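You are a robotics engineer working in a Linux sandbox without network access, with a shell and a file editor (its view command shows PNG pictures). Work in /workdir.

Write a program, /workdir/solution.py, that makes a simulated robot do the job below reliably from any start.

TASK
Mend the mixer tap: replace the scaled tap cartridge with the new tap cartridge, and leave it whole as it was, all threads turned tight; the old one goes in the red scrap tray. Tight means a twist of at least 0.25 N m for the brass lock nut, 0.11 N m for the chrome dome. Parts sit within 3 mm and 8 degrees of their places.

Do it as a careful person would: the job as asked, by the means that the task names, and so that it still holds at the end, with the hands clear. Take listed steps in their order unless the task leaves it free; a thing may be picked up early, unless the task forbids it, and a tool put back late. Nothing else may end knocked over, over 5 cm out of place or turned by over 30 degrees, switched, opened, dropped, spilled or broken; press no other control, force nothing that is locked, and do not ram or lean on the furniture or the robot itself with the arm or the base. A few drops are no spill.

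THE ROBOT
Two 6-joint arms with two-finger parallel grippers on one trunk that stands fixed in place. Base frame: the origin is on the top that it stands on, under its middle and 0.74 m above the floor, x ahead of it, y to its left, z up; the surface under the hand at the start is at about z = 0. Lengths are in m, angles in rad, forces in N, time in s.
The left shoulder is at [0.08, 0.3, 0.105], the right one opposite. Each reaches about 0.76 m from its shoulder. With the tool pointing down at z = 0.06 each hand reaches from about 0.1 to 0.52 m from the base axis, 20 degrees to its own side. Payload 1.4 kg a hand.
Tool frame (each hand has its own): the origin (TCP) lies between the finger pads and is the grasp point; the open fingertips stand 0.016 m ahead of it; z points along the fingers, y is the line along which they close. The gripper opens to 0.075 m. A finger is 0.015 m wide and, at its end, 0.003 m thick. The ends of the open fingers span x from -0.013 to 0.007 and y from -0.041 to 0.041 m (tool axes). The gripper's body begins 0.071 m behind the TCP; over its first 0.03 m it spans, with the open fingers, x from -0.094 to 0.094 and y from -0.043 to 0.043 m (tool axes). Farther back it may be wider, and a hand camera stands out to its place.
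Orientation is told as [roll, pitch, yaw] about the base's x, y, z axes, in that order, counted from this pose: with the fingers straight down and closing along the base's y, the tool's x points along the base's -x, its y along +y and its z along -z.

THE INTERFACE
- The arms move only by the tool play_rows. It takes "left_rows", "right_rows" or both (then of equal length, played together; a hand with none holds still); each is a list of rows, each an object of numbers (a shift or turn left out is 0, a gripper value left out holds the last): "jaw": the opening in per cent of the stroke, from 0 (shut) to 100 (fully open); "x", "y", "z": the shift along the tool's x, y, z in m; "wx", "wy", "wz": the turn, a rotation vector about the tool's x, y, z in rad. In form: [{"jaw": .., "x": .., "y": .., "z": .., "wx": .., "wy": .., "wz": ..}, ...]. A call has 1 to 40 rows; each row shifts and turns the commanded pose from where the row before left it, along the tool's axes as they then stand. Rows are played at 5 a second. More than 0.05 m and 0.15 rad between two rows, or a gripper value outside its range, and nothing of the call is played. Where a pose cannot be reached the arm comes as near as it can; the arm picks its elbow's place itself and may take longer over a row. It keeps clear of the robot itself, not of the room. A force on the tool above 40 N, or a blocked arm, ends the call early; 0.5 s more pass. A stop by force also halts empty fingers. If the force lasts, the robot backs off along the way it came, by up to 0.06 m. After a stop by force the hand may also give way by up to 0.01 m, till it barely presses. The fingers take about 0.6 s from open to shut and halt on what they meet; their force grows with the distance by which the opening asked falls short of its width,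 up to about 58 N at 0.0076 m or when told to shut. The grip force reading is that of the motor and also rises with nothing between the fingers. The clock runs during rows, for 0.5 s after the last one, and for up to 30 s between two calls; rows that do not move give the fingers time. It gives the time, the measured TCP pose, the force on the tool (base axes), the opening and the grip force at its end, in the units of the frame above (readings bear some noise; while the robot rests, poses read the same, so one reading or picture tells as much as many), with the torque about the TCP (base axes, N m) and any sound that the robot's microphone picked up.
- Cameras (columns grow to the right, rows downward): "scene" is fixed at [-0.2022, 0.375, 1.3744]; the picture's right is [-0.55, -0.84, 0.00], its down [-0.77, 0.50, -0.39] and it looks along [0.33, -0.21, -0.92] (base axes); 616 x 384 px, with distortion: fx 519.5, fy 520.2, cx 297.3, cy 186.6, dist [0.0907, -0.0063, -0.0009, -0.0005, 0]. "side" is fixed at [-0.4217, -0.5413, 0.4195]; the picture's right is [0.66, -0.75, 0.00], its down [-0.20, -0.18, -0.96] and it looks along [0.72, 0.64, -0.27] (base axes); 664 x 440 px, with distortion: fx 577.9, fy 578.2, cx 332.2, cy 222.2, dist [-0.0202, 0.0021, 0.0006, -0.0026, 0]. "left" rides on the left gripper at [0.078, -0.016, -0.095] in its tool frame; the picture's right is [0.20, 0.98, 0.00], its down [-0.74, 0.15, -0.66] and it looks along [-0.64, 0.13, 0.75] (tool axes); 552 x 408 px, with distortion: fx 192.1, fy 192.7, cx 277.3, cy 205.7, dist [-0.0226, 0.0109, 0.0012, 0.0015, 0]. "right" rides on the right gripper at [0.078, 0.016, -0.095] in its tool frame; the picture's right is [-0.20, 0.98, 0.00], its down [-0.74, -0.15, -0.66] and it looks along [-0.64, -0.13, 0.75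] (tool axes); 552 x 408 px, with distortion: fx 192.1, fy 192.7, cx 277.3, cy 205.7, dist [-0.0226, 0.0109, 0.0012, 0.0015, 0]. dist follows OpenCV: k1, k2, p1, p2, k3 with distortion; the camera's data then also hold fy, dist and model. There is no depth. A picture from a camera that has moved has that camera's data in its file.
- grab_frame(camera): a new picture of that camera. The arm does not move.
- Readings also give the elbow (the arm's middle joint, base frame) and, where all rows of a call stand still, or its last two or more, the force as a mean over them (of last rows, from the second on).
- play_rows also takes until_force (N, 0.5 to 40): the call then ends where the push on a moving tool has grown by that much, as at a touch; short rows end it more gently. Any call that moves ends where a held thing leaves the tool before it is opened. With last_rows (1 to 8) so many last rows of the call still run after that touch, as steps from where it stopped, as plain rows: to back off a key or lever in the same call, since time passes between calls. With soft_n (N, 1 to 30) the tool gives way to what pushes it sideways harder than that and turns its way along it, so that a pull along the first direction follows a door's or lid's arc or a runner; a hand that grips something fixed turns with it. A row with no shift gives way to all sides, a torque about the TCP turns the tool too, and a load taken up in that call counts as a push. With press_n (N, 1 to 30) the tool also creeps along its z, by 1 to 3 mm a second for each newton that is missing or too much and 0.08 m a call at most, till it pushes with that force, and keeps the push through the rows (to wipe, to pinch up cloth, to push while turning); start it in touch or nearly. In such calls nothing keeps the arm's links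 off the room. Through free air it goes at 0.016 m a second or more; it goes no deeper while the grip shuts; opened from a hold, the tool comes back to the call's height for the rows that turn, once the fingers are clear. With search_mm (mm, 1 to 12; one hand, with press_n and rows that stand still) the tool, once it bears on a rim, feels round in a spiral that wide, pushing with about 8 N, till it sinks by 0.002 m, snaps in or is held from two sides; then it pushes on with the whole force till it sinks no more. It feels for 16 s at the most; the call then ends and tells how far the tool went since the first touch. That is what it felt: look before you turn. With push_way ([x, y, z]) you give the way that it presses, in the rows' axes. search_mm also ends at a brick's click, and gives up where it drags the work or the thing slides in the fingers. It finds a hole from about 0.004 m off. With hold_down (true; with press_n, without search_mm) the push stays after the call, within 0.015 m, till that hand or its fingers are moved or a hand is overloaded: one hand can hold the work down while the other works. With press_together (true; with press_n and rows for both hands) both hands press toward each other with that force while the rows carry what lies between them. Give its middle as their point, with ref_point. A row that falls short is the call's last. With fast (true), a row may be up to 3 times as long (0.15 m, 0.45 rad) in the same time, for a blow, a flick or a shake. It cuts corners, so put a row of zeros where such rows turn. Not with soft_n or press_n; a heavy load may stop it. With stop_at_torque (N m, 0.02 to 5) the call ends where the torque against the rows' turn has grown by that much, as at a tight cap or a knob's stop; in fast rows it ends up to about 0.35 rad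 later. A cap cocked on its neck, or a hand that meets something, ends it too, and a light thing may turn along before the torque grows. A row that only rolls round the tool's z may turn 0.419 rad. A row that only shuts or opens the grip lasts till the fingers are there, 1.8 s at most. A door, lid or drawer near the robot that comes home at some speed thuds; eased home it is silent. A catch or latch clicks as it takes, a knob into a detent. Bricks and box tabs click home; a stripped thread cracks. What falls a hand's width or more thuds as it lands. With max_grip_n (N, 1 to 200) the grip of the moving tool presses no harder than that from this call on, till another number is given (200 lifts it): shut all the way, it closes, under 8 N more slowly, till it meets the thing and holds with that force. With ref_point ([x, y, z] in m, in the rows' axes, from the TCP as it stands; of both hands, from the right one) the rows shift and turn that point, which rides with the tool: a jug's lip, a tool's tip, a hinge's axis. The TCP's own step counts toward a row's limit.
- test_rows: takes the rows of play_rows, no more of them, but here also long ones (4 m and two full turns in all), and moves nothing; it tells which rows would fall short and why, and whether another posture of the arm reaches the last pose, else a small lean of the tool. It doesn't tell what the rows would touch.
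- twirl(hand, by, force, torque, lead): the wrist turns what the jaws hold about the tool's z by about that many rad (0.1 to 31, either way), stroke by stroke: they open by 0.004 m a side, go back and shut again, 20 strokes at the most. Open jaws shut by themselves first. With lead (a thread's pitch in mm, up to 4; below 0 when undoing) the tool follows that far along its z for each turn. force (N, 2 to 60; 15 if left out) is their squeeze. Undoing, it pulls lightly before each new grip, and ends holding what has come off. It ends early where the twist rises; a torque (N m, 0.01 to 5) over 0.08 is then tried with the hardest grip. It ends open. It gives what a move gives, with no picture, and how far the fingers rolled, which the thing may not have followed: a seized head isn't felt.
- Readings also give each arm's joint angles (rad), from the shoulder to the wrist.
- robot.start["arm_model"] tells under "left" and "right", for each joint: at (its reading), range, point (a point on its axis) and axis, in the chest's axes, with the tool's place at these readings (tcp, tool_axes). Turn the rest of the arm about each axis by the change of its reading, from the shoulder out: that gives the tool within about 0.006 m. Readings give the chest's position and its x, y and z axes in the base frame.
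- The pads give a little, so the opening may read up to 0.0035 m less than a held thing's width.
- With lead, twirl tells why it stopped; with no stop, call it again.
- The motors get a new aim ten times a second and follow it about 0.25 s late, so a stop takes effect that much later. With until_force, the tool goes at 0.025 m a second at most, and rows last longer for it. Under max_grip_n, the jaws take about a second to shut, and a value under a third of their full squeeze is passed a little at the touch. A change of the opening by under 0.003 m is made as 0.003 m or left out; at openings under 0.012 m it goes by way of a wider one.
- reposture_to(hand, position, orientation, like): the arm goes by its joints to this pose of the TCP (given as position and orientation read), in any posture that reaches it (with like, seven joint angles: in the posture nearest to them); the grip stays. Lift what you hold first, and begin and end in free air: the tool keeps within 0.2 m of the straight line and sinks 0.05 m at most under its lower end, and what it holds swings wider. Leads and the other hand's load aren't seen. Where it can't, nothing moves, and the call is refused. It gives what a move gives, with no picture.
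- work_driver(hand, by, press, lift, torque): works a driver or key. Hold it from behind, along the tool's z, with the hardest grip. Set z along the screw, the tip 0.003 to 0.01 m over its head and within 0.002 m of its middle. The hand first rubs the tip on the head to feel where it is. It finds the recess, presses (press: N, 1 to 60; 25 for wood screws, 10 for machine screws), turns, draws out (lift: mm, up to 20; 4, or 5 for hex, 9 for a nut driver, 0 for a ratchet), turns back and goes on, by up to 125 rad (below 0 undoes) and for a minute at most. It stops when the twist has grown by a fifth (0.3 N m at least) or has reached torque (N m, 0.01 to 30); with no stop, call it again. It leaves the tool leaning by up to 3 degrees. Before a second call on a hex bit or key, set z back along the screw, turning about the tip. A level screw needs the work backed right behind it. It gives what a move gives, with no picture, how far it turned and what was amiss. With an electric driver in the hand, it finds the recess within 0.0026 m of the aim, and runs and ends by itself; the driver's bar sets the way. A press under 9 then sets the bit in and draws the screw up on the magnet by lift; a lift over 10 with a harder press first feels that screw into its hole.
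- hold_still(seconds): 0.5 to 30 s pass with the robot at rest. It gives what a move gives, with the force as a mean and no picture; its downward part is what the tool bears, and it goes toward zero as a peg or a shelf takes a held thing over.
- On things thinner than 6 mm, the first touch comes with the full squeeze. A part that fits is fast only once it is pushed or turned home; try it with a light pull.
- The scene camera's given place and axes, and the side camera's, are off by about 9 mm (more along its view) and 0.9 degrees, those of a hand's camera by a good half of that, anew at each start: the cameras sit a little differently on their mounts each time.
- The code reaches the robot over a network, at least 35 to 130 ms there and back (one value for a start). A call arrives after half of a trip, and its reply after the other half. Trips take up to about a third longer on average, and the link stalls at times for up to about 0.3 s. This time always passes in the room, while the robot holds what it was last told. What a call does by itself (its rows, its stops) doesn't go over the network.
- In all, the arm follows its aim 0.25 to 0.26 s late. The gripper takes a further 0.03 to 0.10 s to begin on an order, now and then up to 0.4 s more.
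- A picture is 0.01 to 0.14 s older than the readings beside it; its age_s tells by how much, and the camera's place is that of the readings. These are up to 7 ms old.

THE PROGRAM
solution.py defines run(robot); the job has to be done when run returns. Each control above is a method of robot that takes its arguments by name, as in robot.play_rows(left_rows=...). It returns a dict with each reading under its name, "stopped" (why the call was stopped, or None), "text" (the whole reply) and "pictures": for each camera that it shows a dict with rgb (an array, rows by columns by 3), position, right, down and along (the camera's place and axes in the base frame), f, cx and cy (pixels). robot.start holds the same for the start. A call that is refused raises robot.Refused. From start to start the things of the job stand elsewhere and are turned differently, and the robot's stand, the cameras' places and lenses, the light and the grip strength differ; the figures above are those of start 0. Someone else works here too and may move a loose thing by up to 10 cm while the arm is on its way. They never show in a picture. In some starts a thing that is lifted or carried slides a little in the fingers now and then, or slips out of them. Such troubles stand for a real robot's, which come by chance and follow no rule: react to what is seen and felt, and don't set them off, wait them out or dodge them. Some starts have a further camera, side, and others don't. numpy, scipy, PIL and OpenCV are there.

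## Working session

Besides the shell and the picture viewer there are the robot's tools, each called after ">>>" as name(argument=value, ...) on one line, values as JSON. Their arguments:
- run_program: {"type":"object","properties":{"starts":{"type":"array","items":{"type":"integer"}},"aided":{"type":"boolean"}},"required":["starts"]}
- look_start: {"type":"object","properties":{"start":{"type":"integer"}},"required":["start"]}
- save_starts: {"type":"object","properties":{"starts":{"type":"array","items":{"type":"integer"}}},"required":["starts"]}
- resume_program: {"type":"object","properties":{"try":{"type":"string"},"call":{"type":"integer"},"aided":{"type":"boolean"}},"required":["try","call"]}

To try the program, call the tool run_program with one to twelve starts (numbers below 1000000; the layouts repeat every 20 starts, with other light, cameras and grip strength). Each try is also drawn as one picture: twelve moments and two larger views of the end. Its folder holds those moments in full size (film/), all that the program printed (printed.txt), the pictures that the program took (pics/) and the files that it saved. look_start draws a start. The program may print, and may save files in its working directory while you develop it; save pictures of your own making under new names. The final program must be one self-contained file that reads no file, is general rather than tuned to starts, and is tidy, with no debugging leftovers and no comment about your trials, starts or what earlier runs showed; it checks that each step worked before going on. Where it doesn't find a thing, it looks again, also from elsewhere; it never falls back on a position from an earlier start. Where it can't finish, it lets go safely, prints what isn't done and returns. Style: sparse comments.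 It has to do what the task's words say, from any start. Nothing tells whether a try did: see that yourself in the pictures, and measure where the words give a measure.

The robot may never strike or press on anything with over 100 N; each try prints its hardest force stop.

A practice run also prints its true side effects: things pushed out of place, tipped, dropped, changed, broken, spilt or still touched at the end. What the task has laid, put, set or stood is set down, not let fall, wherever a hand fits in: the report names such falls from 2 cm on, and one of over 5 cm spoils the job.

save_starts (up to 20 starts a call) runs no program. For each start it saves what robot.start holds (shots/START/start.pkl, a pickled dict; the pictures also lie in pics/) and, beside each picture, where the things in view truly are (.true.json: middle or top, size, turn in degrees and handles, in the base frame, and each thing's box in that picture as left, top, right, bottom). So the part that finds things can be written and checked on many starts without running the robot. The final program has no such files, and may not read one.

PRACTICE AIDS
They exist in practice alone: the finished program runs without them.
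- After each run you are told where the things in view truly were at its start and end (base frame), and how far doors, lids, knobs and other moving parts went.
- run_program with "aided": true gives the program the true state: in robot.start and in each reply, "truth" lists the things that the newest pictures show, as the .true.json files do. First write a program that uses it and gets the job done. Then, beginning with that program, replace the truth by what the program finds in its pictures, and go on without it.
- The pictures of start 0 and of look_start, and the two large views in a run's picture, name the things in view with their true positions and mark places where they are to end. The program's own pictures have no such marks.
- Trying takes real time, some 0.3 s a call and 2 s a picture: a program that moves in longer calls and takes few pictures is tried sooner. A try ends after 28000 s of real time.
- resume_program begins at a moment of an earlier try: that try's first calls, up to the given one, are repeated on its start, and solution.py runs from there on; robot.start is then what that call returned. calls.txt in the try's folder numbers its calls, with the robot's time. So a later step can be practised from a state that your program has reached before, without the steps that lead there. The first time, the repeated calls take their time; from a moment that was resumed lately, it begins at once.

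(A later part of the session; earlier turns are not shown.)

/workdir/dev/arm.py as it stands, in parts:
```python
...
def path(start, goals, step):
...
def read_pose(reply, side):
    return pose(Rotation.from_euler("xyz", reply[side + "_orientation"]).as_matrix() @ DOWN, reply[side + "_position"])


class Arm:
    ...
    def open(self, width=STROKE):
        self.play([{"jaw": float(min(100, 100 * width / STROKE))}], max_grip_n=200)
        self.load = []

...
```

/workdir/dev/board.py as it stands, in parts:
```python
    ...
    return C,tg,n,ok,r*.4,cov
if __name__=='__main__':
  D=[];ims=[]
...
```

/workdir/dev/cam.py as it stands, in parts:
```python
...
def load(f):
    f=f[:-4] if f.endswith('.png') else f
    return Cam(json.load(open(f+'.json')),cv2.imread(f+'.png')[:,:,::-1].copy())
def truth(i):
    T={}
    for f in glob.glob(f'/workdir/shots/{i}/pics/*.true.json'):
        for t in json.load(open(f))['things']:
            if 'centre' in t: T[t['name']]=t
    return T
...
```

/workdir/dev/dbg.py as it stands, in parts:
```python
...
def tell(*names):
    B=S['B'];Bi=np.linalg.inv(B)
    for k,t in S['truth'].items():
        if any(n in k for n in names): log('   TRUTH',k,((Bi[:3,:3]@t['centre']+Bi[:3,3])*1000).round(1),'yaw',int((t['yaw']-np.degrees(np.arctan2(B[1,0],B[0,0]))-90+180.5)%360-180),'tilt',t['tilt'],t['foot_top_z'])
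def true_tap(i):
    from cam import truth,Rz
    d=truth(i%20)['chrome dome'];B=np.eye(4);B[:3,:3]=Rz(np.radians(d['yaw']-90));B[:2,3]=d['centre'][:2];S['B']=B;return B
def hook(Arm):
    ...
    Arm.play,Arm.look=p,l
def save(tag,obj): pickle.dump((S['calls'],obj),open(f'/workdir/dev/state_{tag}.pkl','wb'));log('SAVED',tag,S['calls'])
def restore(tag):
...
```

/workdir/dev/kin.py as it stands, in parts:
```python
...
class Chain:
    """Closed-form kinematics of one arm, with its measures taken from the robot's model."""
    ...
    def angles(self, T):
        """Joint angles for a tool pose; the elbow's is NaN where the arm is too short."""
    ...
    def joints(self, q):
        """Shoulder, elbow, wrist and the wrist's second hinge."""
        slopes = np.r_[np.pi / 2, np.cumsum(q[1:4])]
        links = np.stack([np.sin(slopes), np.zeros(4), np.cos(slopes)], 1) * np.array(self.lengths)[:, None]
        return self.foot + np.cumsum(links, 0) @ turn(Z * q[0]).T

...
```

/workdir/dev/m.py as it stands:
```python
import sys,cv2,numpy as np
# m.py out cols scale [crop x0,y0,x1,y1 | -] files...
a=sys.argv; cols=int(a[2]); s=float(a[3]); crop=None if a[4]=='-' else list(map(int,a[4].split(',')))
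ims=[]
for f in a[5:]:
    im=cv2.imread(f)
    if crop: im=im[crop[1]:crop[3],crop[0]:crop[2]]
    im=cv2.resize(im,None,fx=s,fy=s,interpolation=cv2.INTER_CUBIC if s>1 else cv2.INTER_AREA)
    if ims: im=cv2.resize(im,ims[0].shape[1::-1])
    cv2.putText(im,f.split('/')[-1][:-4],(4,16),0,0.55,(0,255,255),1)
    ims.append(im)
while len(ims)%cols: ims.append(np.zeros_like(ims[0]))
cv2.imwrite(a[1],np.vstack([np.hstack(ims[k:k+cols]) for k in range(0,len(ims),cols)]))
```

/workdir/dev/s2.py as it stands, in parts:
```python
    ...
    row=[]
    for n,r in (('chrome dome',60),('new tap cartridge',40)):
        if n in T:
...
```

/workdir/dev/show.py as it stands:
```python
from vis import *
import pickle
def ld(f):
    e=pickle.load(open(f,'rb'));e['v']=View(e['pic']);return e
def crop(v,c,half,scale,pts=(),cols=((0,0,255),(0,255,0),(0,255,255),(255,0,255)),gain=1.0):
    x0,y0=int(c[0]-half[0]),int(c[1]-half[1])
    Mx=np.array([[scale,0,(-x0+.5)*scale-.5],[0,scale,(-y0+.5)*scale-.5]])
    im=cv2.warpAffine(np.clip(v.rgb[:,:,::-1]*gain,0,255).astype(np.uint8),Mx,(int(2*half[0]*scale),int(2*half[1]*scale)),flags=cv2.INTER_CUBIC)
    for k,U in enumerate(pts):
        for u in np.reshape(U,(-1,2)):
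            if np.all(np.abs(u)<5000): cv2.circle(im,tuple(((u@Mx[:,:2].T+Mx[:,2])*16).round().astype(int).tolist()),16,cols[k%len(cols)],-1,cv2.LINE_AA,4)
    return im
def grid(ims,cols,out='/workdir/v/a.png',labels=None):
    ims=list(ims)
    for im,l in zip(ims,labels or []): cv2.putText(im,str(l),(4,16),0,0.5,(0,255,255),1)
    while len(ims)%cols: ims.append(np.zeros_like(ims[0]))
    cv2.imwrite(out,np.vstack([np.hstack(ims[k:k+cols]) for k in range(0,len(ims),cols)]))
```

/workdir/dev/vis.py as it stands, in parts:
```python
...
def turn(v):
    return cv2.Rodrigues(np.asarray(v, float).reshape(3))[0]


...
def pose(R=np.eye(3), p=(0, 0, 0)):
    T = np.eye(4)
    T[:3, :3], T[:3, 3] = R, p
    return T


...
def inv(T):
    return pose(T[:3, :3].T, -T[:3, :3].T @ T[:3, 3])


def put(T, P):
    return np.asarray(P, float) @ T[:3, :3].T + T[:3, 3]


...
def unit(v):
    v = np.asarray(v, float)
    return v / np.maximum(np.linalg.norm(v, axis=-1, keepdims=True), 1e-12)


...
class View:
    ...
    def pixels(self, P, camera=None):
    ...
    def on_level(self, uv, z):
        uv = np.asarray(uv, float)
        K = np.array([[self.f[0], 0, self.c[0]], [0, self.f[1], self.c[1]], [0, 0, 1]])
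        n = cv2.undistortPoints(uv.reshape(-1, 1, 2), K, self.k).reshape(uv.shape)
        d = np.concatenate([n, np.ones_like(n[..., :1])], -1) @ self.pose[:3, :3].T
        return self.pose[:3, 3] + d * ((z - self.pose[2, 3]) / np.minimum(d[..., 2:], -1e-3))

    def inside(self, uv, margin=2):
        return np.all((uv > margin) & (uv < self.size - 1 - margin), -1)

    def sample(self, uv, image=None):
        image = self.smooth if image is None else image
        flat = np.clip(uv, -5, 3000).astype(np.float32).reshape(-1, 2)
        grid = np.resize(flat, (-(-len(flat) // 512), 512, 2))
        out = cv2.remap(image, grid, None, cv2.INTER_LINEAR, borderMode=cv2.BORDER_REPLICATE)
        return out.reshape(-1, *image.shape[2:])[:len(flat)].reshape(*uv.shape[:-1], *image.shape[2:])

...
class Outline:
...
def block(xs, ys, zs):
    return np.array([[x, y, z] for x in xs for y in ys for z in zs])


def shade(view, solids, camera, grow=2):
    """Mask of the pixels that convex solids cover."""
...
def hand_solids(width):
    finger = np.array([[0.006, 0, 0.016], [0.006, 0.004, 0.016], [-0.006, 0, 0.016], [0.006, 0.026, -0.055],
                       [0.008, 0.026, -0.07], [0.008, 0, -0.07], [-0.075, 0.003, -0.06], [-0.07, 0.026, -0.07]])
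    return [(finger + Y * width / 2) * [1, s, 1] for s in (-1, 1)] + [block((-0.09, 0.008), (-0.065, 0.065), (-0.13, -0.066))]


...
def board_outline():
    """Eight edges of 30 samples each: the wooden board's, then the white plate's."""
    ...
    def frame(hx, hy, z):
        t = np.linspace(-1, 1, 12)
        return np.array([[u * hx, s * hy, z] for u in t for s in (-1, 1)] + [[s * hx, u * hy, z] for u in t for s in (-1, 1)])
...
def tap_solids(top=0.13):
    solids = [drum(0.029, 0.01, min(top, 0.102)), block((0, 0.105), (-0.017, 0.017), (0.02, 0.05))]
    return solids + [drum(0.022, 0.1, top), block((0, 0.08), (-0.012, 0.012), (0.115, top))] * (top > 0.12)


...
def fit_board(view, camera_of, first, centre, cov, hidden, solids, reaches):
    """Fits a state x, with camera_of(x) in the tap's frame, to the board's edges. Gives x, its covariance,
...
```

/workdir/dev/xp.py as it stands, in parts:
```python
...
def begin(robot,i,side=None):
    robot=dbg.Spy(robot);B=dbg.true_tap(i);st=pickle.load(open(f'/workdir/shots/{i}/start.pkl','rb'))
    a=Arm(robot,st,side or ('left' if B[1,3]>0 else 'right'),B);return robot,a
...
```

View /workdir/v/a.png

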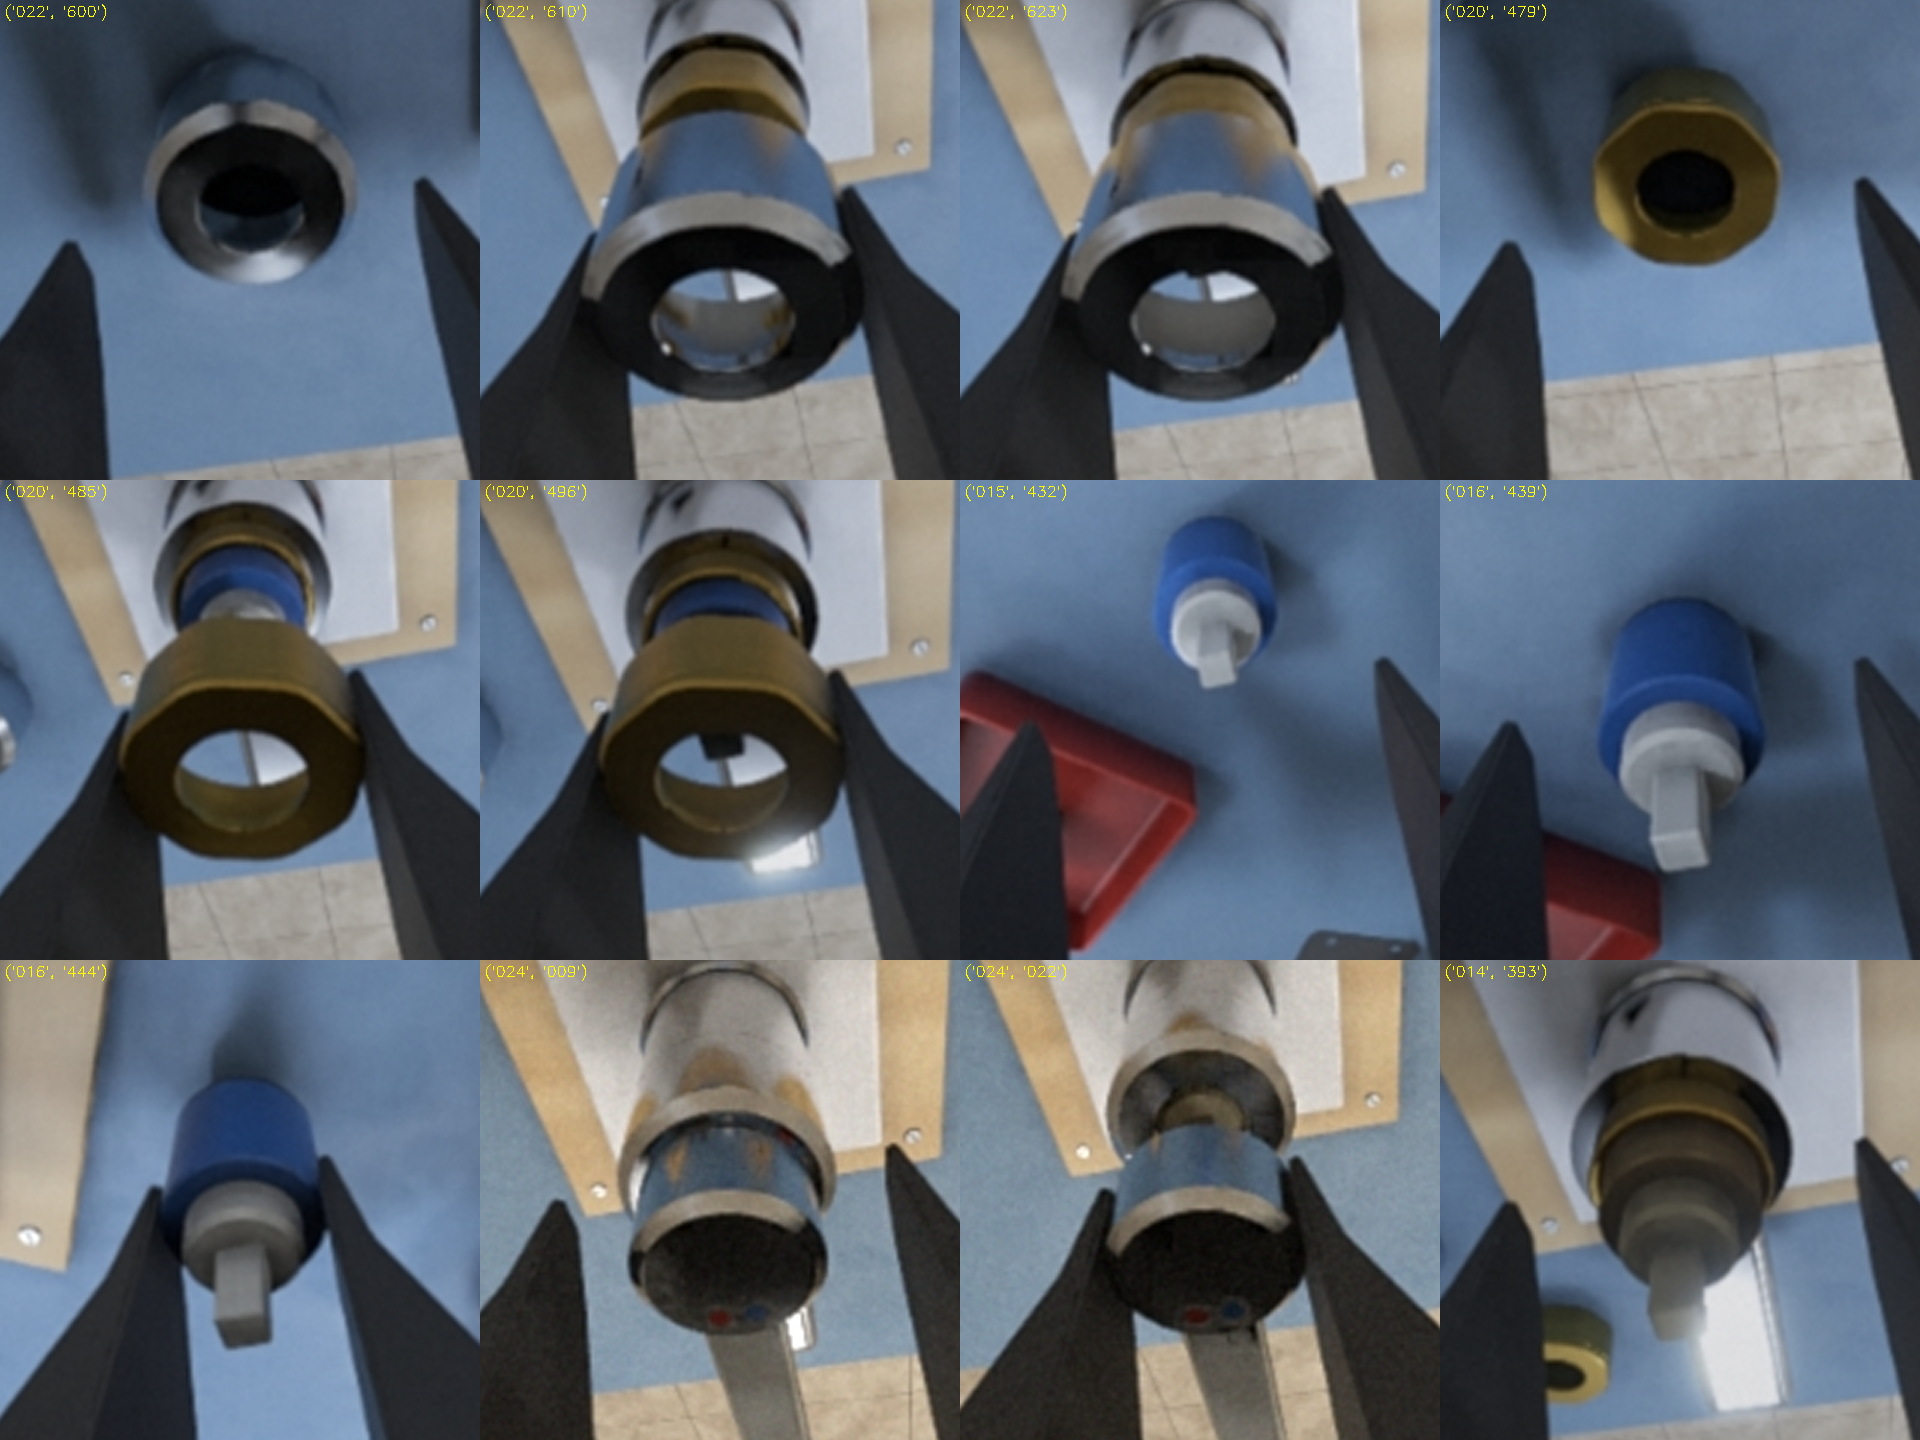

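```bash
cd /workdir; cat > dev/prof.py <<'E'
import sys,glob;sys.path.insert(0,'/workdir/dev')
from show import *
def views(name,z0,pat='runs/0[0-2]*/my_*.pkl'):
    out=[]
    for f in sorted(glob.glob(pat)):
        e=pickle.load(open(f,'rb'))
        if 'C' not in e or e.get('B') is None: continue
        t=[t for k,t in e['truth'].items() if name in k]
        if not t: continue
        t=t[0];p=put(inv(e['B']),t['centre'])
        if abs(t['foot_top_z'][0]-z0)<0.0006 and np.linalg.norm(p[:2])<0.0015+0.03*(name=='lever') and t['tilt']<1:
            e['v']=View(e['pic']);e['f']=f;out.append(e)
    return out
def hough(es,z0,rs,zs,half):
    H=np.zeros((len(zs),len(rs)));a=np.arange(72)*2*np.pi/72;D=np.stack([np.cos(a),np.sin(a),0*a],1);Tn=np.cross(Z,D)
    for e in es:
        v=e['v'];C=e['C'];g=np.log(v.smooth+12);gx=cv2.Sobel(g,cv2.CV_32F,1,0)/8;gy=cv2.Sobel(g,cv2.CV_32F,0,1)/8
        hid=shade(v,hand_solids(e['w']),e['M'])
        near=(D@unit(C[:3,3]*[1,1,0]))
        P=rs[None,:,None,None]*D+Z*(zs[:,None,None,None]+z0)
        uv=v.pixels(P,C);t=unit(v.pixels(P+Tn*1e-4,C)-uv)
        s=np.linalg.norm(v.sample(uv,gx)*t[...,1:]-v.sample(uv,gy)*t[...,:1],axis=-1);o=np.linalg.norm(v.sample(uv,gx)*t[...,:1]+v.sample(uv,gy)*t[...,1:],axis=-1)
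        ok=(v.sample(uv,hid)<.5)&((near>-0.2) if half else True)
        H+=(np.sqrt(np.maximum(s-o,0))*ok).sum(-1)/np.maximum(ok.sum(-1),20)
    return H/len(es)
if __name__=='__main__':
    ims=[]
    rs=np.arange(0.006,0.031,0.0002)
    for name,z0,cond in (('dome',0.068,lambda e:not any('lever' in k and t['foot_top_z'][0]>0.09 for k,t in e['truth'].items())),('nut',0.072,lambda e:not any('dome' in k and t['foot_top_z'][0]>0.06 for k,t in e['truth'].items())),('scaled',0.056,lambda e:not any('nut' in k and t['foot_top_z'][0]>0.06 for k,t in e['truth'].items())),('lever',0.103,lambda e:True)):
        es=[e for e in views(name,z0) if cond(e)][:25];print(name,len(es))
        if not es: continue
        zs=np.arange(-0.004,0.05,0.0002)
        for half in (0,1):
            H=hough(es,z0,rs,zs,half)
            from scipy.ndimage import maximum_filter
            pk=np.argwhere((H==maximum_filter(H,9))&(H>H.max()*.55));pk=sorted(pk.tolist(),key=lambda p:-H[p[0],p[1]])[:9]
            print('  half',half,[(round(rs[j]*1000,1),round(zs[i]*1000,1),round(H[i,j],2)) for i,j in pk])
            ims.append(cv2.resize(cv2.applyColorMap((H/H.max()*255).astype(np.uint8)[::-1],cv2.COLORMAP_INFERNO),None,fx=1.8,fy=1.8))
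    grid(ims,8)
E
python3 dev/prof.py 2>&1 | sed 's/np.float64//g'
```

```text
dome 11
  half 0 [((23.2), (35.0), (0.41)), ((27.0), (31.0), (0.32)), ((13.0), (34.6), (0.24)), ((12.0), (36.2), (0.23))]
  half 1 [((23.0), (34.8), (0.43)), ((27.0), (30.8), (0.3)), ((10.8), (34.8), (0.28)), ((13.0), (34.8), (0.26)), ((11.2), (32.4), (0.25))]
nut 25
  half 0 [((26.6), (-3.0), (0.42)), ((22.8), (24.0), (0.4)), ((12.2), (28.4), (0.36)), ((24.2), (0.8), (0.34)), ((30.8), (13.6), (0.28)), ((14.6), (32.2), (0.25))]
  half 1 [((26.6), (-3.0), (0.66)), ((24.2), (0.8), (0.55)), ((12.2), (28.4), (0.46)), ((23.2), (24.6), (0.38))]
scaled 24
  half 0 [((26.4), (13.2), (0.26)), ((12.2), (45.0), (0.2)), ((20.8), (27.4), (0.19)), ((17.8), (34.6), (0.18)), ((17.0), (36.6), (0.18)), ((19.2), (31.4), (0.18)), ((23.8), (22.2), (0.16)), ((22.0), (15.8), (0.16))]
  half 1 [((26.4), (13.2), (0.34)), ((19.0), (22.2), (0.24)), ((20.6), (26.4), (0.23)), ((12.2), (45.0), (0.22)), ((21.8), (15.2), (0.21)), ((20.2), (9.2), (0.2)), ((18.6), (28.4), (0.2)), ((17.6), (33.4), (0.19))]
lever 14
  half 0 [((17.8), (27.8), (0.59)), ((21.0), (24.2), (0.43)), ((23.4), (-0.6), (0.41))]
  half 1 [((18.0), (28.2), (0.64)), ((23.6), (0.0), (0.63)), ((20.6), (1.2), (0.4)), ((21.0), (24.0), (0.4)), ((27.2), (-4.0), (0.39))]
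```

View /workdir/v/a.png

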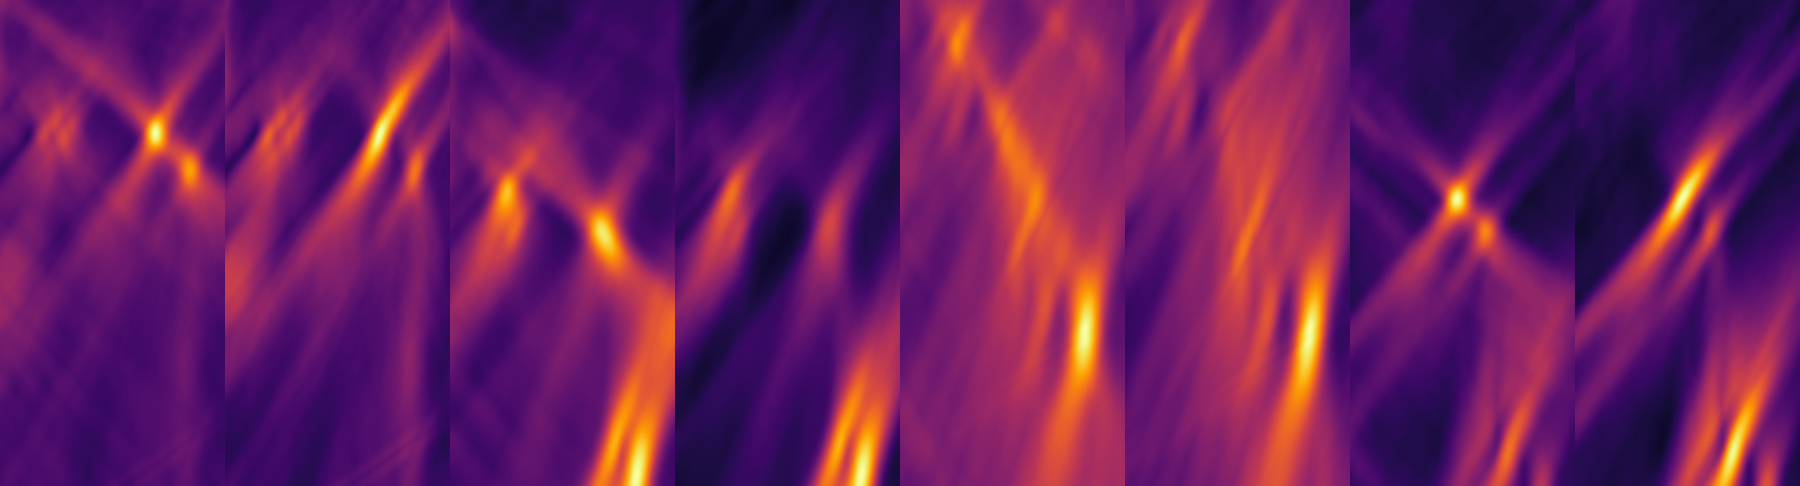

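```bash
cd /workdir; cat > /tmp/a.py <<'E'
import sys,glob;sys.path.insert(0,'dev')
from show import *
from cam import truth
from arm import *
ims=[];
for i in (0,22,43,65,29,12,36,57):
    st=pickle.load(open(f'shots/{i}/start.pkl','rb'));v=View(st['pictures']['scene'])
    g=np.arange(-0.4,0.7,0.004);h=np.arange(-0.6,0.6,0.004);P=np.stack(np.meshgrid(g,h,[0],indexing='ij'),-1)[:,:,0]
    rgb=v.sample(v.pixels(P));c=np.log(rgb+8);u=c[...,0]-c[...,2];w=c[...,1]-(c[...,0]+c[...,2])/2
    m=(P[...,0]>0.05)&(P[...,0]<.3)&(abs(P[...,1])<.3);u0=np.quantile(u[m],.3);t=m&(abs(u-u0)<.1);u0=np.median(u[t]);w0=np.median(w[t]);print(i,u0,w0,np.median(rgb[t],0))
    ims.append(np.vstack([rgb[...,::-1].astype(np.uint8),cv2.applyColorMap(np.clip((u-u0)*200+128,0,255).astype(np.uint8),cv2.COLORMAP_JET),cv2.applyColorMap(np.clip((w-w0)*600+128,0,255).astype(np.uint8),cv2.COLORMAP_JET)]))
grid(ims[:6],6)
print(st.keys()); print(truth(0)['leaflet'],truth(14)['leaflet'])
E
python3 /tmp/a.py
```

```text
0 -0.3603444 0.0069584846 [ 82.25305 100.26936 121.03351]
22 -0.30004644 0.01693964 [ 92.29985  110.36929  127.590645]
43 -0.28797054 0.027668 [ 83.94467  101.407166 114.915215]
65 -0.32190442 0.0098798275 [105.48568 126.84274 148.84433]
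29 -0.35292578 0.018902779 [ 95.76687 118.41263 140.461  ]
12 -0.19614363 0.016215801 [ 97.93189  110.90262  121.206375]
36 -0.35440397 0.02944994 [ 85.35346 106.90505 125.47603]
57 -0.29017115 0.036054134 [102.3451   125.052925 141.21622 ]
dict_keys(['stopped', 'text', 'clock', 'left_position', 'left_orientation', 'left_force', 'left_moment', 'left_grip_width', 'left_grasp_force', 'left_joint angles', 'left_elbow', 'right_position', 'right_orientation', 'right_force', 'right_moment', 'right_grip_width', 'right_grasp_force', 'right_joint angles', 'right_elbow', 'chest position', 'chest axes', 'pictures', 'arm_model'])Traceback (most recent call last):
  File "/tmp/a.py", line 13, in <module>
    print(st.keys()); print(truth(0)['leaflet'],truth(14)['leaflet'])
                                                ~~~~~~~~~^^^^^^^^^^^
KeyError: 'leaflet'
```

View /workdir/v/a.png

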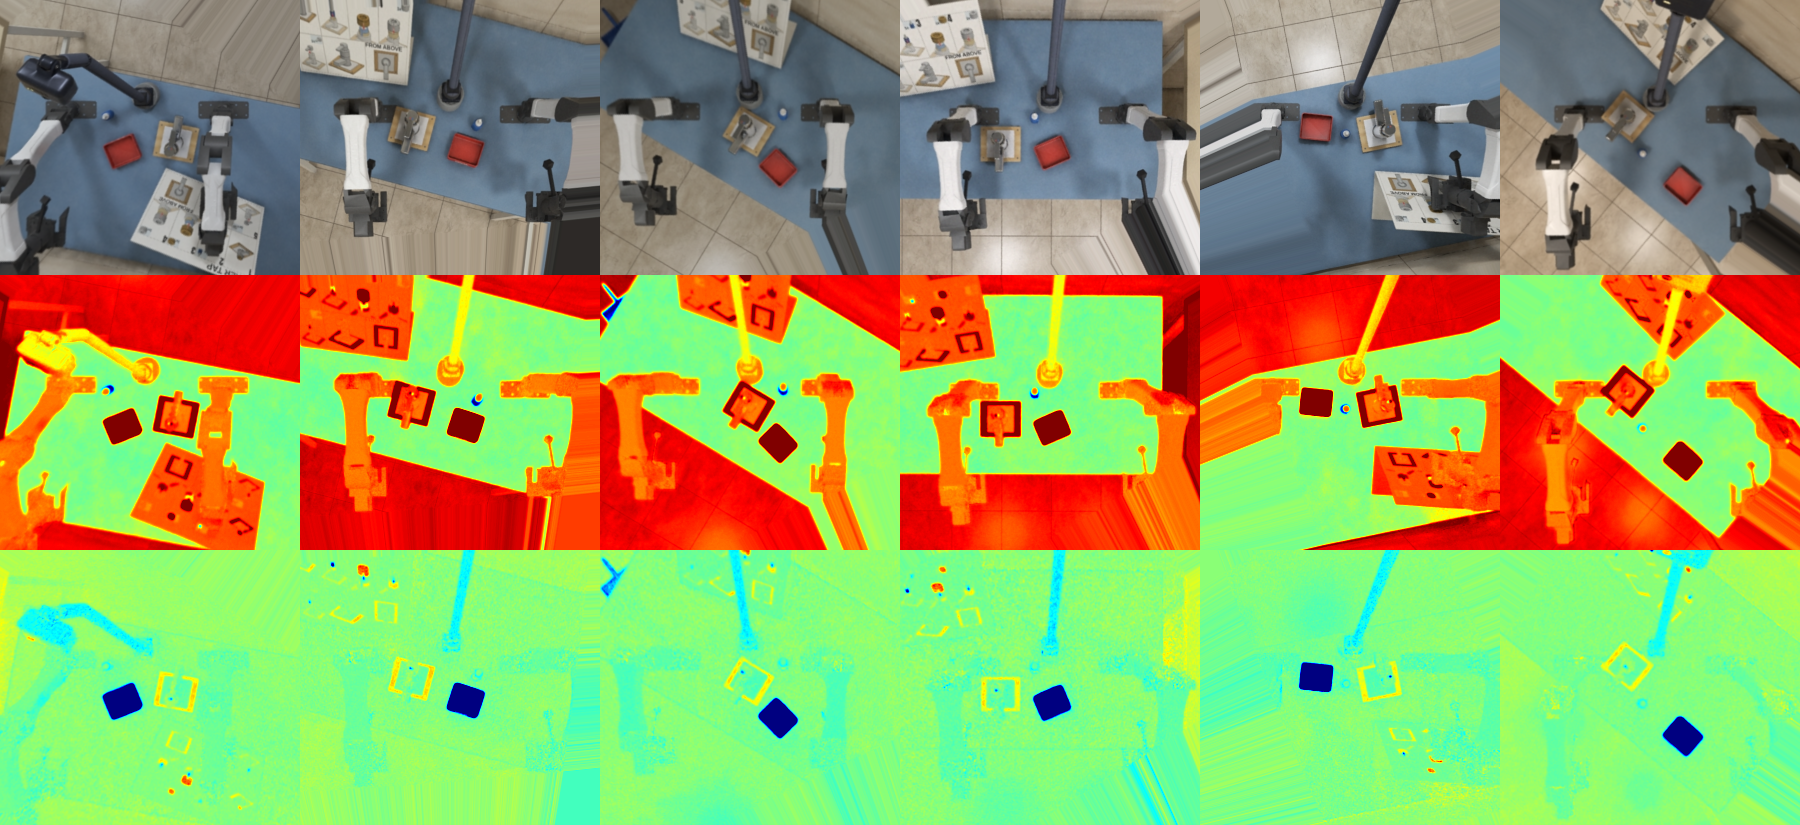

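```bash
cd /workdir; cat > dev/scene.py <<'E'
from arm import *

CELL = 0.004
FLOOR = np.stack(np.meshgrid(np.arange(-0.45, 0.75, CELL), np.arange(-0.7, 0.7, CELL), [0.0], indexing="ij"), -1)[:, :, 0]


def cell_of(P):
    i = np.round((np.asarray(P)[..., :2] - FLOOR[0, 0, :2]) / CELL).astype(int)
    return tuple(np.moveaxis(np.clip(i, 0, np.array(FLOOR.shape[:2]) - 1), -1, 0))


def level(x, y, yaw=0.0, z=0.0):
    return pose(turn(Z * yaw), (x, y, z))


def heading(T):
    return np.arctan2(T[1, 0], T[0, 0])


def hues(rgb):
    """Warmth, greenness and brightness; the first two stay the same in shadow."""
    r, g, b = np.moveaxis(np.log(rgb + 8), -1, 0)
    return np.stack([r - b, g - (r + b) / 2, (r + g + b) / 3], -1)


def commonest(values):
    near = np.abs(values[:, 0] - np.quantile(values[:, 0], 0.25)) < 0.1
    return np.median(values[near], 0)


def is_table(hue):
    return (np.abs(hue[..., 0]) < 0.12) & (np.abs(hue[..., 1]) < 0.07)


def best_match(layers, weights, yaws, half):
    """The level pose at which the templates weights(x, y) agree best with the layers, and the score."""
    t = np.arange(-half, half + 1e-6, CELL)
    u, v = np.meshgrid(t, t, indexing="ij")
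    best = (-np.inf, None)
    for yaw in yaws:
        kernels = weights(u * np.cos(yaw) + v * np.sin(yaw), v * np.cos(yaw) - u * np.sin(yaw))
        score = sum(cv2.filter2D(np.float32(layer), -1, np.float32(k / k.sum()), borderType=cv2.BORDER_CONSTANT)
                    for layer, k in zip(layers, kernels)) / len(layers)
        if score.max() > best[0]:
            best = (score.max(), level(*FLOOR.reshape(-1, 3)[score.argmax(), :2], yaw))
    return best


def blobs(mask):
    count, labels = cv2.connectedComponents(np.uint8(mask))
    return sorted((labels == i for i in range(1, count)), key=np.count_nonzero, reverse=True)


class Survey:
    """A fixed camera's picture laid flat on the table, in the base frame."""

    def __init__(self, view, robot_solids):
        self.view, uv = view, view.pixels(FLOOR + Z * 0.005)
        self.hidden = shade(view, robot_solids, view.pose, 1)
        self.seen = view.inside(uv) & (view.sample(uv, self.hidden) < 0.5)
        middle = self.seen & (np.abs(FLOOR[..., 0] - 0.15) < 0.15) & (np.abs(FLOOR[..., 1]) < 0.3)
        self.image = hues(view.smooth)
        self.image -= commonest(view.sample(uv[middle], self.image))
        self.hue = view.sample(uv, self.image)
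        table = cv2.morphologyEx(np.uint8(is_table(self.hue) & view.inside(uv)), cv2.MORPH_OPEN, np.ones((4, 4)))
        self.table = np.any([b for b in blobs(table) if b.sum() > 150] or [table], 0)
        self.top = cv2.fillConvexPoly(np.zeros_like(table), cv2.convexHull(cv2.findNonZero(np.uint8(self.table))), 1) > 0

    def tap(self):
        def weights(x, y):
            outer, inner = np.maximum(np.abs(x) - 0.07, np.abs(y) - 0.08), np.maximum(np.abs(x), np.abs(y)) - 0.055
            return (outer < -0.002) & (inner > 0.002), np.abs(outer - 0.008) < 0.005, np.abs(inner + 0.008) < 0.005
        wood = np.clip((self.hue[..., 0] - 0.5) / 0.25, 0, 1) * (self.hue[..., 1] > -0.05) * self.top
        score, T = best_match((wood, 1 - wood, 1 - wood), weights, np.radians(np.arange(0, 180, 5)), 0.124)
        if score < 0.8:
            return None
        spout = block(np.arange(0.055, 0.1, 0.004), (-0.006, 0, 0.006), [0.045])

        def metal(T):
            hue = self.view.sample(self.view.pixels(put(T, spout)), self.image)
            return np.mean((hue[:, 0] > 0.15) & (hue[:, 0] < 0.65) & (hue[:, 2] > -0.6))
        T = max(T, T @ level(0, 0, np.pi), key=metal)
        x = np.array([*T[:2, 3], heading(T)])
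        x = fit_board(self.view, lambda x: inv(level(*x)) @ self.view.pose, x, x, np.diag([0.004, 0.004, 0.06]) ** 2,
                      self.hidden, tap_solids(), (3, 2))[0]
        return level(*x)

    def tray(self):
        for blob in blobs((self.hue[..., 1] < -0.2) & (self.hue[..., 0] > 0.7) & self.top)[:1]:
            rim = self.view.on_level(self.view.pixels(FLOOR[blob] + Z * 0.005), 0.02)
            (x, y), size, angle = cv2.minAreaRect(np.float32(rim[:, :2]))
            if min(size) > 0.08:
                return level(x, y, np.radians(angle + 90 * (size[1] > size[0])))

    def cartridge(self):
        blue = np.clip(-self.hue[..., 0] - 0.04, 0, 0.3)
        white = np.clip(self.hue[..., 0] - 0.1, 0, 0.2) * (self.hue[..., 2] > -0.1)
        core, wide = (lambda a: cv2.blur(a, (11, 11))), (lambda a: cv2.blur(a, (21, 21)))
        around = (wide(np.float32(self.table)) * 441 - core(np.float32(self.table)) * 121) / 320
        score = np.sqrt(np.maximum(core(blue) * core(white), 0)) * np.clip(around - 0.3, 0, 0.4) * self.top
        if score.max() > 0.002:
            p = FLOOR.reshape(-1, 3)[score.argmax()] + Z * 0.005
            return level(*self.view.on_level(self.view.pixels(p), 0.03)[:2])

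    def leaflet(self):
        """The middle of the standing leaflet, from the line where one of its faces meets the table."""
        def weights(x, y):
            return ((np.abs(x + 0.04) < 0.038) & (np.abs(y) < 0.205), (np.abs(x - 0.012) < 0.012) & (np.abs(y) < 0.21),
                    (np.abs(x + 0.012) < 0.012) & (np.abs(np.abs(y) - 0.235) < 0.02))
        paper = np.where(self.seen, ~self.table & self.top & (self.hue[..., 2] > 0) & (self.hue[..., 0] < 0.6), 0.3)
        table = np.where(self.seen, self.table, 0.6)
        score, T = best_match((paper, table, table), weights, np.radians(np.arange(0, 360, 4)), 0.26)
        return T @ level(-0.097, 0) if score > 0.7 else None
E
cat > dev/ts.py <<'E'
import sys,glob,time;sys.path.insert(0,'/workdir/dev')
from show import *
from cam import truth
from scene import *
import scene
def ball(c,r): return c+r*unit(block((-1,0,1),(-1,0,1),(-1,0,1)))
def solids(st):
    out=[]
    for s in ('left','right'):
        ch=Chain(st['arm_model'][s],np.array(st['chest position']));T=read_pose(st,s);J=np.vstack([ch.foot*[1,1,0],ch.joints(ch.angles(T)),T[:3,3]-T[:3,2]*.08])
        out+=[np.vstack([ball(a,.045),ball(b,.045)]) for a,b in zip(J,J[1:])]+[put(T,P) for P in hand_solids(.075)]
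    return out
bm=scene.best_match;sc=[]
def b2(*a): r=bm(*a);sc.append(round(float(r[0]),2));return r
scene.best_match=b2
ims=[]
for i in (map(int,sys.argv[1:]) if sys.argv[1:] else range(80)):
    st=pickle.load(open(f'/workdir/shots/{i}/start.pkl','rb'));v=View(st['pictures']['scene']);t0=time.time();sc.clear()
    s=Survey(v,solids(st));tr={}
    for k in range(i%20,80,20): tr.update(truth(k))
    B,T,C,L=s.tap(),s.tray(),s.cartridge(),s.leaflet();off=B[:2,3]-tr['chrome dome']['centre'][:2]
    def e(T,n,dy,mod):
        if T is None or n not in tr: return None if T is None else '?'
        return [*((T[:2,3]-off-tr[n]['centre'][:2])*1000).round().astype(int).tolist(),round((np.degrees(heading(T))-tr[n]['yaw']-dy+mod/2)%mod-mod/2)]
    print(i,(off*1000).round(),e(B,'chrome dome',-90,360)[2],'tray',e(T,'red scrap tray',0,180),'cart',e(C,'new tap cartridge',0,1e-3),'leaf',e(L,'leaflet',90,180),sc,round(time.time()-t0,1))
    if sys.argv[1:]:
        ims.append(crop(v,(308,192),(308,192),1,[v.pixels(put(L,block(np.linspace(-.097,.097,2),np.linspace(-.21,.21,30),[0]))),v.pixels(put(L,block([0],np.linspace(-.21,.21,30),[0.265]))),v.pixels(put(B,board_outline().P))] if L is not None else []));ims[-1][s.hidden>0]//=2
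if ims: grid(ims,3)
E
python3 dev/ts.py | awk '{printf "%s\n",$0}' | sed 's/, / /g'
```

```text
0 [-22. -11.] 0 tray [2 -1 0] cart [-6 1 0] leaf [37 137 -70] [0.94 0.84] 2.1
1 [-16.  21.] -1 tray [4 -4 -2] cart [6 -2 0] leaf ? [0.94 0.93] 2.1
2 [16.  0.] 0 tray [-3 6 0] cart [3 1 0] leaf ? [0.89 0.93] 2.3
3 [  9. -15.] 1 tray [-3 2 0] cart [5 2 0] leaf ? [0.92 0.88] 2.1
4 [ 0. 24.] 0 tray [-4 2 1] cart [3 -7 0] leaf ? [0.83 0.9] 2.1
5 [-10. -14.] 1 tray [-4 3 0] cart [-3 -1 0] leaf ? [0.95 0.9] 2.2
6 [  8. -14.] -1 tray [-2 -2 0] cart [6 -1 0] leaf ? [0.93 0.84] 2.2
7 [-21.   7.] 1 tray [-3 1 2] cart [1 -4 0] leaf ? [0.92 0.93] 2.1
8 [-3. -3.] 0 tray [-1 -2 0] cart [4 -1 0] leaf ? [0.96 0.87] 2.2
9 [ 5. -3.] 0 tray [2 1 1] cart [-6 6 0] leaf [-3 -2 -1] [0.94 0.84] 2.1
10 [18. 18.] 0 tray [-1 -4 0] cart [-4 -6 0] leaf [-6 -108 4] [0.92 0.83] 2.1
11 [21.  2.] 0 tray [-4 2 -2] cart [3 5 0] leaf ? [0.91 0.88] 2.2
12 [-4. 17.] -1 tray [1 2 -1] cart [0 -4 0] leaf ? [0.93 0.86] 2.2
13 [26. -4.] 1 tray [-9 -6 1] cart [-3 -3 0] leaf ? [0.9 0.88] 2.2
14 [-9. -2.] 0 tray [1 -1 0] cart [3 3 0] leaf ? [0.93 0.9] 2.1
15 [-9.  8.] 1 tray [-2 -1 0] cart [0 -4 0] leaf ? [0.96 0.91] 2.1
16 [-7.  9.] -1 tray [0 0 1] cart [6 -4 0] leaf ? [0.9 0.92] 2.1
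17 [-2.  7.] 1 tray [3 -2 0] cart [0 -3 0] leaf [11 -59 7] [0.97 0.86] 2.1
18 [-26.  -8.] -1 tray [-2 0 -1] cart [0 4 0] leaf [14 -209 61] [0.83 0.86] 2.1
19 [-10. -24.] 0 tray [0 -3 0] cart [6 2 0] leaf ? [0.92 0.81] 2.1
20 [-22.  -4.] 1 tray [5 1 2] cart [4 3 0] leaf [50 138 -62] [0.92 0.84] 2.2
21 [-1. -8.] 0 tray [-2 -2 -1] cart [2 -6 0] leaf ? [0.89 0.92] 2.1
22 [-5. -9.] 0 tray [2 5 0] cart [3 2 0] leaf ? [0.95 0.92] 2.1
23 [ 8. -3.] 1 tray [-3 6 0] cart [3 0 0] leaf ? [0.93 0.88] 2.1
24 [11. 13.] 0 tray [-2 4 1] cart [3 -4 0] leaf ? [0.91 0.88] 2.1
25 [-6. -2.] 1 tray [-3 0 0] cart [1 -1 0] leaf ? [0.95 0.91] 2.2
26 [17. -5.] 0 tray [-4 0 0] cart [4 4 0] leaf ? [0.9 0.84] 2.1
27 [  3. -11.] -1 tray [1 -4 -1] cart [5 -7 0] leaf ? [0.85 0.91] 2.1
28 [-21.   6.] -1 tray [-1 5 0] cart [3 2 0] leaf ? [0.97 0.9] 2.1
29 [-11.  -1.] 0 tray [0 -1 0] cart [-1 -1 0] leaf [-119 -147 -73] [0.92 0.81] 2.1
30 [ 1. 18.] 1 tray [5 -2 2] cart [1 0 0] leaf [-45 -121 -84] [0.92 0.86] 2.0
31 [  6. -14.] 0 tray [1 2 -2] cart [2 2 0] leaf ? [0.95 0.88] 2.1
32 [-15.  14.] 0 tray [-1 1 0] cart [-1 -3 0] leaf ? [0.97 0.87] 2.3
33 [-15. -16.] 0 tray [-3 2 0] cart [5 1 0] leaf ? [0.93 0.91] 2.1
34 [-18.  -9.] 0 tray [-2 1 1] cart [-3 9 0] leaf ? [0.88 0.86] 2.1
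35 [20. -2.] 1 tray [-5 -5 0] cart [2 -3 0] leaf ? [0.94 0.85] 2.2
36 [25. -4.] -1 tray [-1 -3 -2] cart [5 -8 0] leaf ? [0.91 0.91] 2.1
37 [ 3. -8.] 0 tray [1 2 -1] cart [-2 0 0] leaf [-8 -2 3] [0.92 0.89] 2.1
38 [  7. -12.] -1 tray [0 -1 0] cart [-1 3 0] leaf [17 -214 61] [0.83 0.85] 2.2
39 [10. -9.] 0 tray [-3 -1 1] cart [7 3 0] leaf ? [0.89 0.85] 2.2
40 [-1.  6.] 0 tray [3 -2 2] cart [15 2 0] leaf [49 145 -62] [0.93 0.85] 2.2
41 [17. -2.] 1 tray [-6 3 0] cart [-3 -8 0] leaf ? [0.85 0.95] 2.2
42 [ -4. -13.] 1 tray [-3 3 0] cart [3 2 0] leaf ? [0.93 0.92] 2.4
43 [-12.  -1.] 0 tray [-1 1 0] cart [6 4 0] leaf ? [0.92 0.88] 2.2
44 [-16.  -9.] 0 tray [-1 3 1] cart [4 2 0] leaf ? [0.94 0.89] 2.3
45 [-4. 12.] 0 tray [-2 1 0] cart [0 1 0] leaf ? [0.96 0.91] 2.2
46 [ -3. -17.] -1 tray [0 1 0] cart [5 3 0] leaf ? [0.94 0.88] 2.2
47 [8. 2.] 0 tray [0 -1 -1] cart [4 -5 0] leaf ? [0.93 0.93] 2.1
48 [-8.  8.] -1 tray [0 7 0] cart [3 1 0] leaf ? [0.94 0.89] 2.1
49 [-8. -6.] 0 tray [-2 -3 0] cart [-5 -1 0] leaf [2 5 -1] [0.92 0.84] 2.1
50 [-3.  9.] 1 tray [4 -1 1] cart [4 -2 0] leaf [-18 -24 8] [0.92 0.84] 2.2
51 [-7. 11.] 0 tray [-1 -1 -2] cart [5 -1 0] leaf ? [0.94 0.91] 2.2
52 [  4. -14.] -1 tray [-2 0 -1] cart [2 1 0] leaf ? [0.92 0.84] 2.1
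53 [-26.  11.] 0 tray [2 4 0] cart [5 1 0] leaf ? [0.95 0.9] 2.1
54 [ 7. -9.] 0 tray [1 1 0] cart [3 1 0] leaf ? [0.94 0.9] 2.1
55 [0. 4.] 0 tray [6 2 -2] cart [9 -2 0] leaf ? [0.92 0.83] 2.1
56 [10. 13.] -1 tray [-4 -2 -2] cart [6 -6 0] leaf ? [0.89 0.91] 2.2
57 [-10.  11.] 0 tray [0 -2 -1] cart [-1 -4 0] leaf [-6 -2 3] [0.92 0.9] 2.1
58 [9. 2.] 0 tray [1 1 -1] cart [-3 3 0] leaf [1 9 1] [0.95 0.81] 2.2
59 [-31.   7.] 0 tray [-1 -2 0] cart [2 0 0] leaf ? [0.92 0.86] 2.5
60 [ 4. 12.] 0 tray [0 0 0] cart [-5 3 0] leaf [31 135 -70] [0.93 0.83] 2.6
61 [  8. -26.] 0 tray [2 -5 -1] cart [4 -5 0] leaf ? [0.94 0.93] 2.2
62 [-6. -7.] 0 tray [-2 1 0] cart [2 -2 0] leaf ? [0.95 0.93] 2.3
63 [-10.  10.] 1 tray [-1 2 0] cart [4 -6 0] leaf ? [0.93 0.89] 2.5
64 [-14. -20.] 0 tray [2 2 0] cart [7 -1 0] leaf ? [0.97 0.89] 2.6
65 [ 4. -3.] 0 tray [-5 -1 0] cart [3 -3 0] leaf ? [0.94 0.92] 2.6
66 [3. 4.] -1 tray [0 2 0] cart [7 6 0] leaf ? [0.91 0.87] 2.3
67 [ 7. -4.] 0 tray [-4 -2 0] cart [2 -11 0] leaf ? [0.92 0.92] 2.2
68 [10. 10.] 0 tray [-5 2 0] cart [1 1 0] leaf ? [0.94 0.9] 2.3
69 [-10. -10.] 1 tray [1 -5 2] cart [-5 -3 0] leaf [-46 141 -61] [0.94 0.82] 2.2
70 [-11.   2.] 1 tray [5 -1 1] cart [2 0 0] leaf [-48 -122 -84] [0.91 0.85] 2.2
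71 [-2. 15.] -1 tray [-1 2 -2] cart [1 0 0] leaf ? [0.97 0.89] 2.4
72 [-12.  -7.] -1 tray [6 4 0] cart [8 -5 0] leaf ? [0.9 0.87] 2.2
73 [10.  0.] 0 tray [-2 -4 0] cart [3 -3 0] leaf ? [0.93 0.91] 2.3
74 [26. 16.] 0 tray [-1 0 0] cart [5 2 0] leaf ? [0.96 0.91] 2.2
75 [13. -9.] 1 tray [-5 2 0] cart [-2 0 0] leaf ? [0.92 0.91] 2.2
76 [ -6. -23.] 0 tray [-2 -1 1] cart [-1 -9 0] leaf ? [0.92 0.93] 2.2
77 [  1. -16.] 0 tray [-1 -1 -1] cart [0 -1 0] leaf [-6 -3 3] [0.92 0.9] 2.2
78 [-4. -4.] 0 tray [0 1 -1] cart [0 3 0] leaf [12 -217 61] [0.89 0.85] 2.5
79 [-17.  -3.] 0 tray [-1 -1 0] cart [-2 2 0] leaf ? [0.9 0.82] 2.3
```

```bash
cd /workdir; python3 - <<'E'
s=open('dev/scene.py').read()
i=s.index('    def leaflet(self):')
s=s[:i]+'''    def leaflet(self):
        """The standing leaflet's pose: the one whose outline covers most paper and least table."""
        view, hue = self.view, self.image[::3, ::3]
        uv = np.stack(np.meshgrid(*(np.arange(0, n, 3) for n in view.size)), -1)
        paper = (np.abs(hue[..., 0] - 0.4) < 0.15) & (hue[..., 2] > 0)
        over_table = self.top[cell_of(view.on_level(uv, 0))]
        gain = np.select([self.hidden[::3, ::3] > 0, is_table(hue), over_table], [0, -2, paper], 0.4 * paper - 0.2)

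        def cover(x):
            mask = np.zeros(gain.shape, np.uint8)
            hull = cv2.convexHull(np.int32(view.pixels(put(level(*x), LEAFLET)) * 16 / 3))
            return gain[cv2.fillConvexPoly(mask, hull, 1, shift=4) > 0].sum()
        places = FLOOR[::10, ::10][(self.top & ~self.table & self.seen)[::10, ::10]]
        starts = sorted(([x, y, yaw] for x, y, _ in places for yaw in np.arange(12) * np.pi / 12), key=cover)[-6:]
        for size in np.repeat([0.03, 0.015, 0.008, 0.004], 3):
            starts = [max(x + block(*[(-size, 0, size)] * 3) * [1, 1, 5], key=cover) for x in starts]
        best = max(starts, key=cover, default=None)
        return level(*best) if starts and cover(best) > 200 else None
'''
s=s.replace('''

def cell_of''','''
LEAFLET = np.vstack([block((-0.097, 0.097), (-0.21, 0.21), [0]), block([0], (-0.21, 0.21), [0.265])])


def cell_of''',1)
open('dev/scene.py','w').write(s)
E
python3 dev/ts.py 0 9 10 17 18 20 29 30 38 69 14 3 6 12 13 19 | sed 's/, / /g'; python3 dev/m.py v/a.png 1 0.8 - v/a.png
```

```text
0 [-22. -11.] 0 tray [2 -1 0] cart [-6 1 0] leaf [51 -16 2] [0.94] 1.2
9 [ 5. -3.] 0 tray [2 1 1] cart [-6 6 0] leaf [114 -149 81] [0.94] 1.2
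10 [18. 18.] 0 tray [-1 -4 0] cart [-4 -6 0] leaf [27 0 -7] [0.92] 1.1
17 [-2.  7.] 1 tray [3 -2 0] cart [0 -3 0] leaf [6 6 1] [0.97] 1.1
18 [-26.  -8.] -1 tray [-2 0 -1] cart [0 4 0] leaf [50 -20 0] [0.83] 1.1
20 [-22.  -4.] 1 tray [5 1 2] cart [4 3 0] leaf [50 -13 1] [0.92] 1.1
29 [-11.  -1.] 0 tray [0 -1 0] cart [-1 -1 0] leaf [23 1 -8] [0.92] 1.1
30 [ 1. 18.] 1 tray [5 -2 2] cart [1 0 0] leaf [57 8 0] [0.92] 1.1
38 [  7. -12.] -1 tray [0 -1 0] cart [-1 3 0] leaf [44 -24 0] [0.83] 1.1
69 [-10. -10.] 1 tray [1 -5 2] cart [-5 -3 0] leaf [114 -120 90] [0.94] 1.1
14 [-9. -2.] 0 tray [1 -1 0] cart [3 3 0] leaf ? [0.93] 1.1
3 [  9. -15.] 1 tray [-3 2 0] cart [5 2 0] leaf ? [0.92] 1.1
6 [  8. -14.] -1 tray [-2 -2 0] cart [6 -1 0] leaf ? [0.93] 1.1
12 [-4. 17.] -1 tray [1 2 -1] cart [0 -4 0] leaf ? [0.93] 1.1
13 [26. -4.] 1 tray [-9 -6 1] cart [-3 -3 0] leaf ? [0.9] 1.1
19 [-10. -24.] 0 tray [0 -3 0] cart [6 2 0] leaf ? [0.92] 1.1
```

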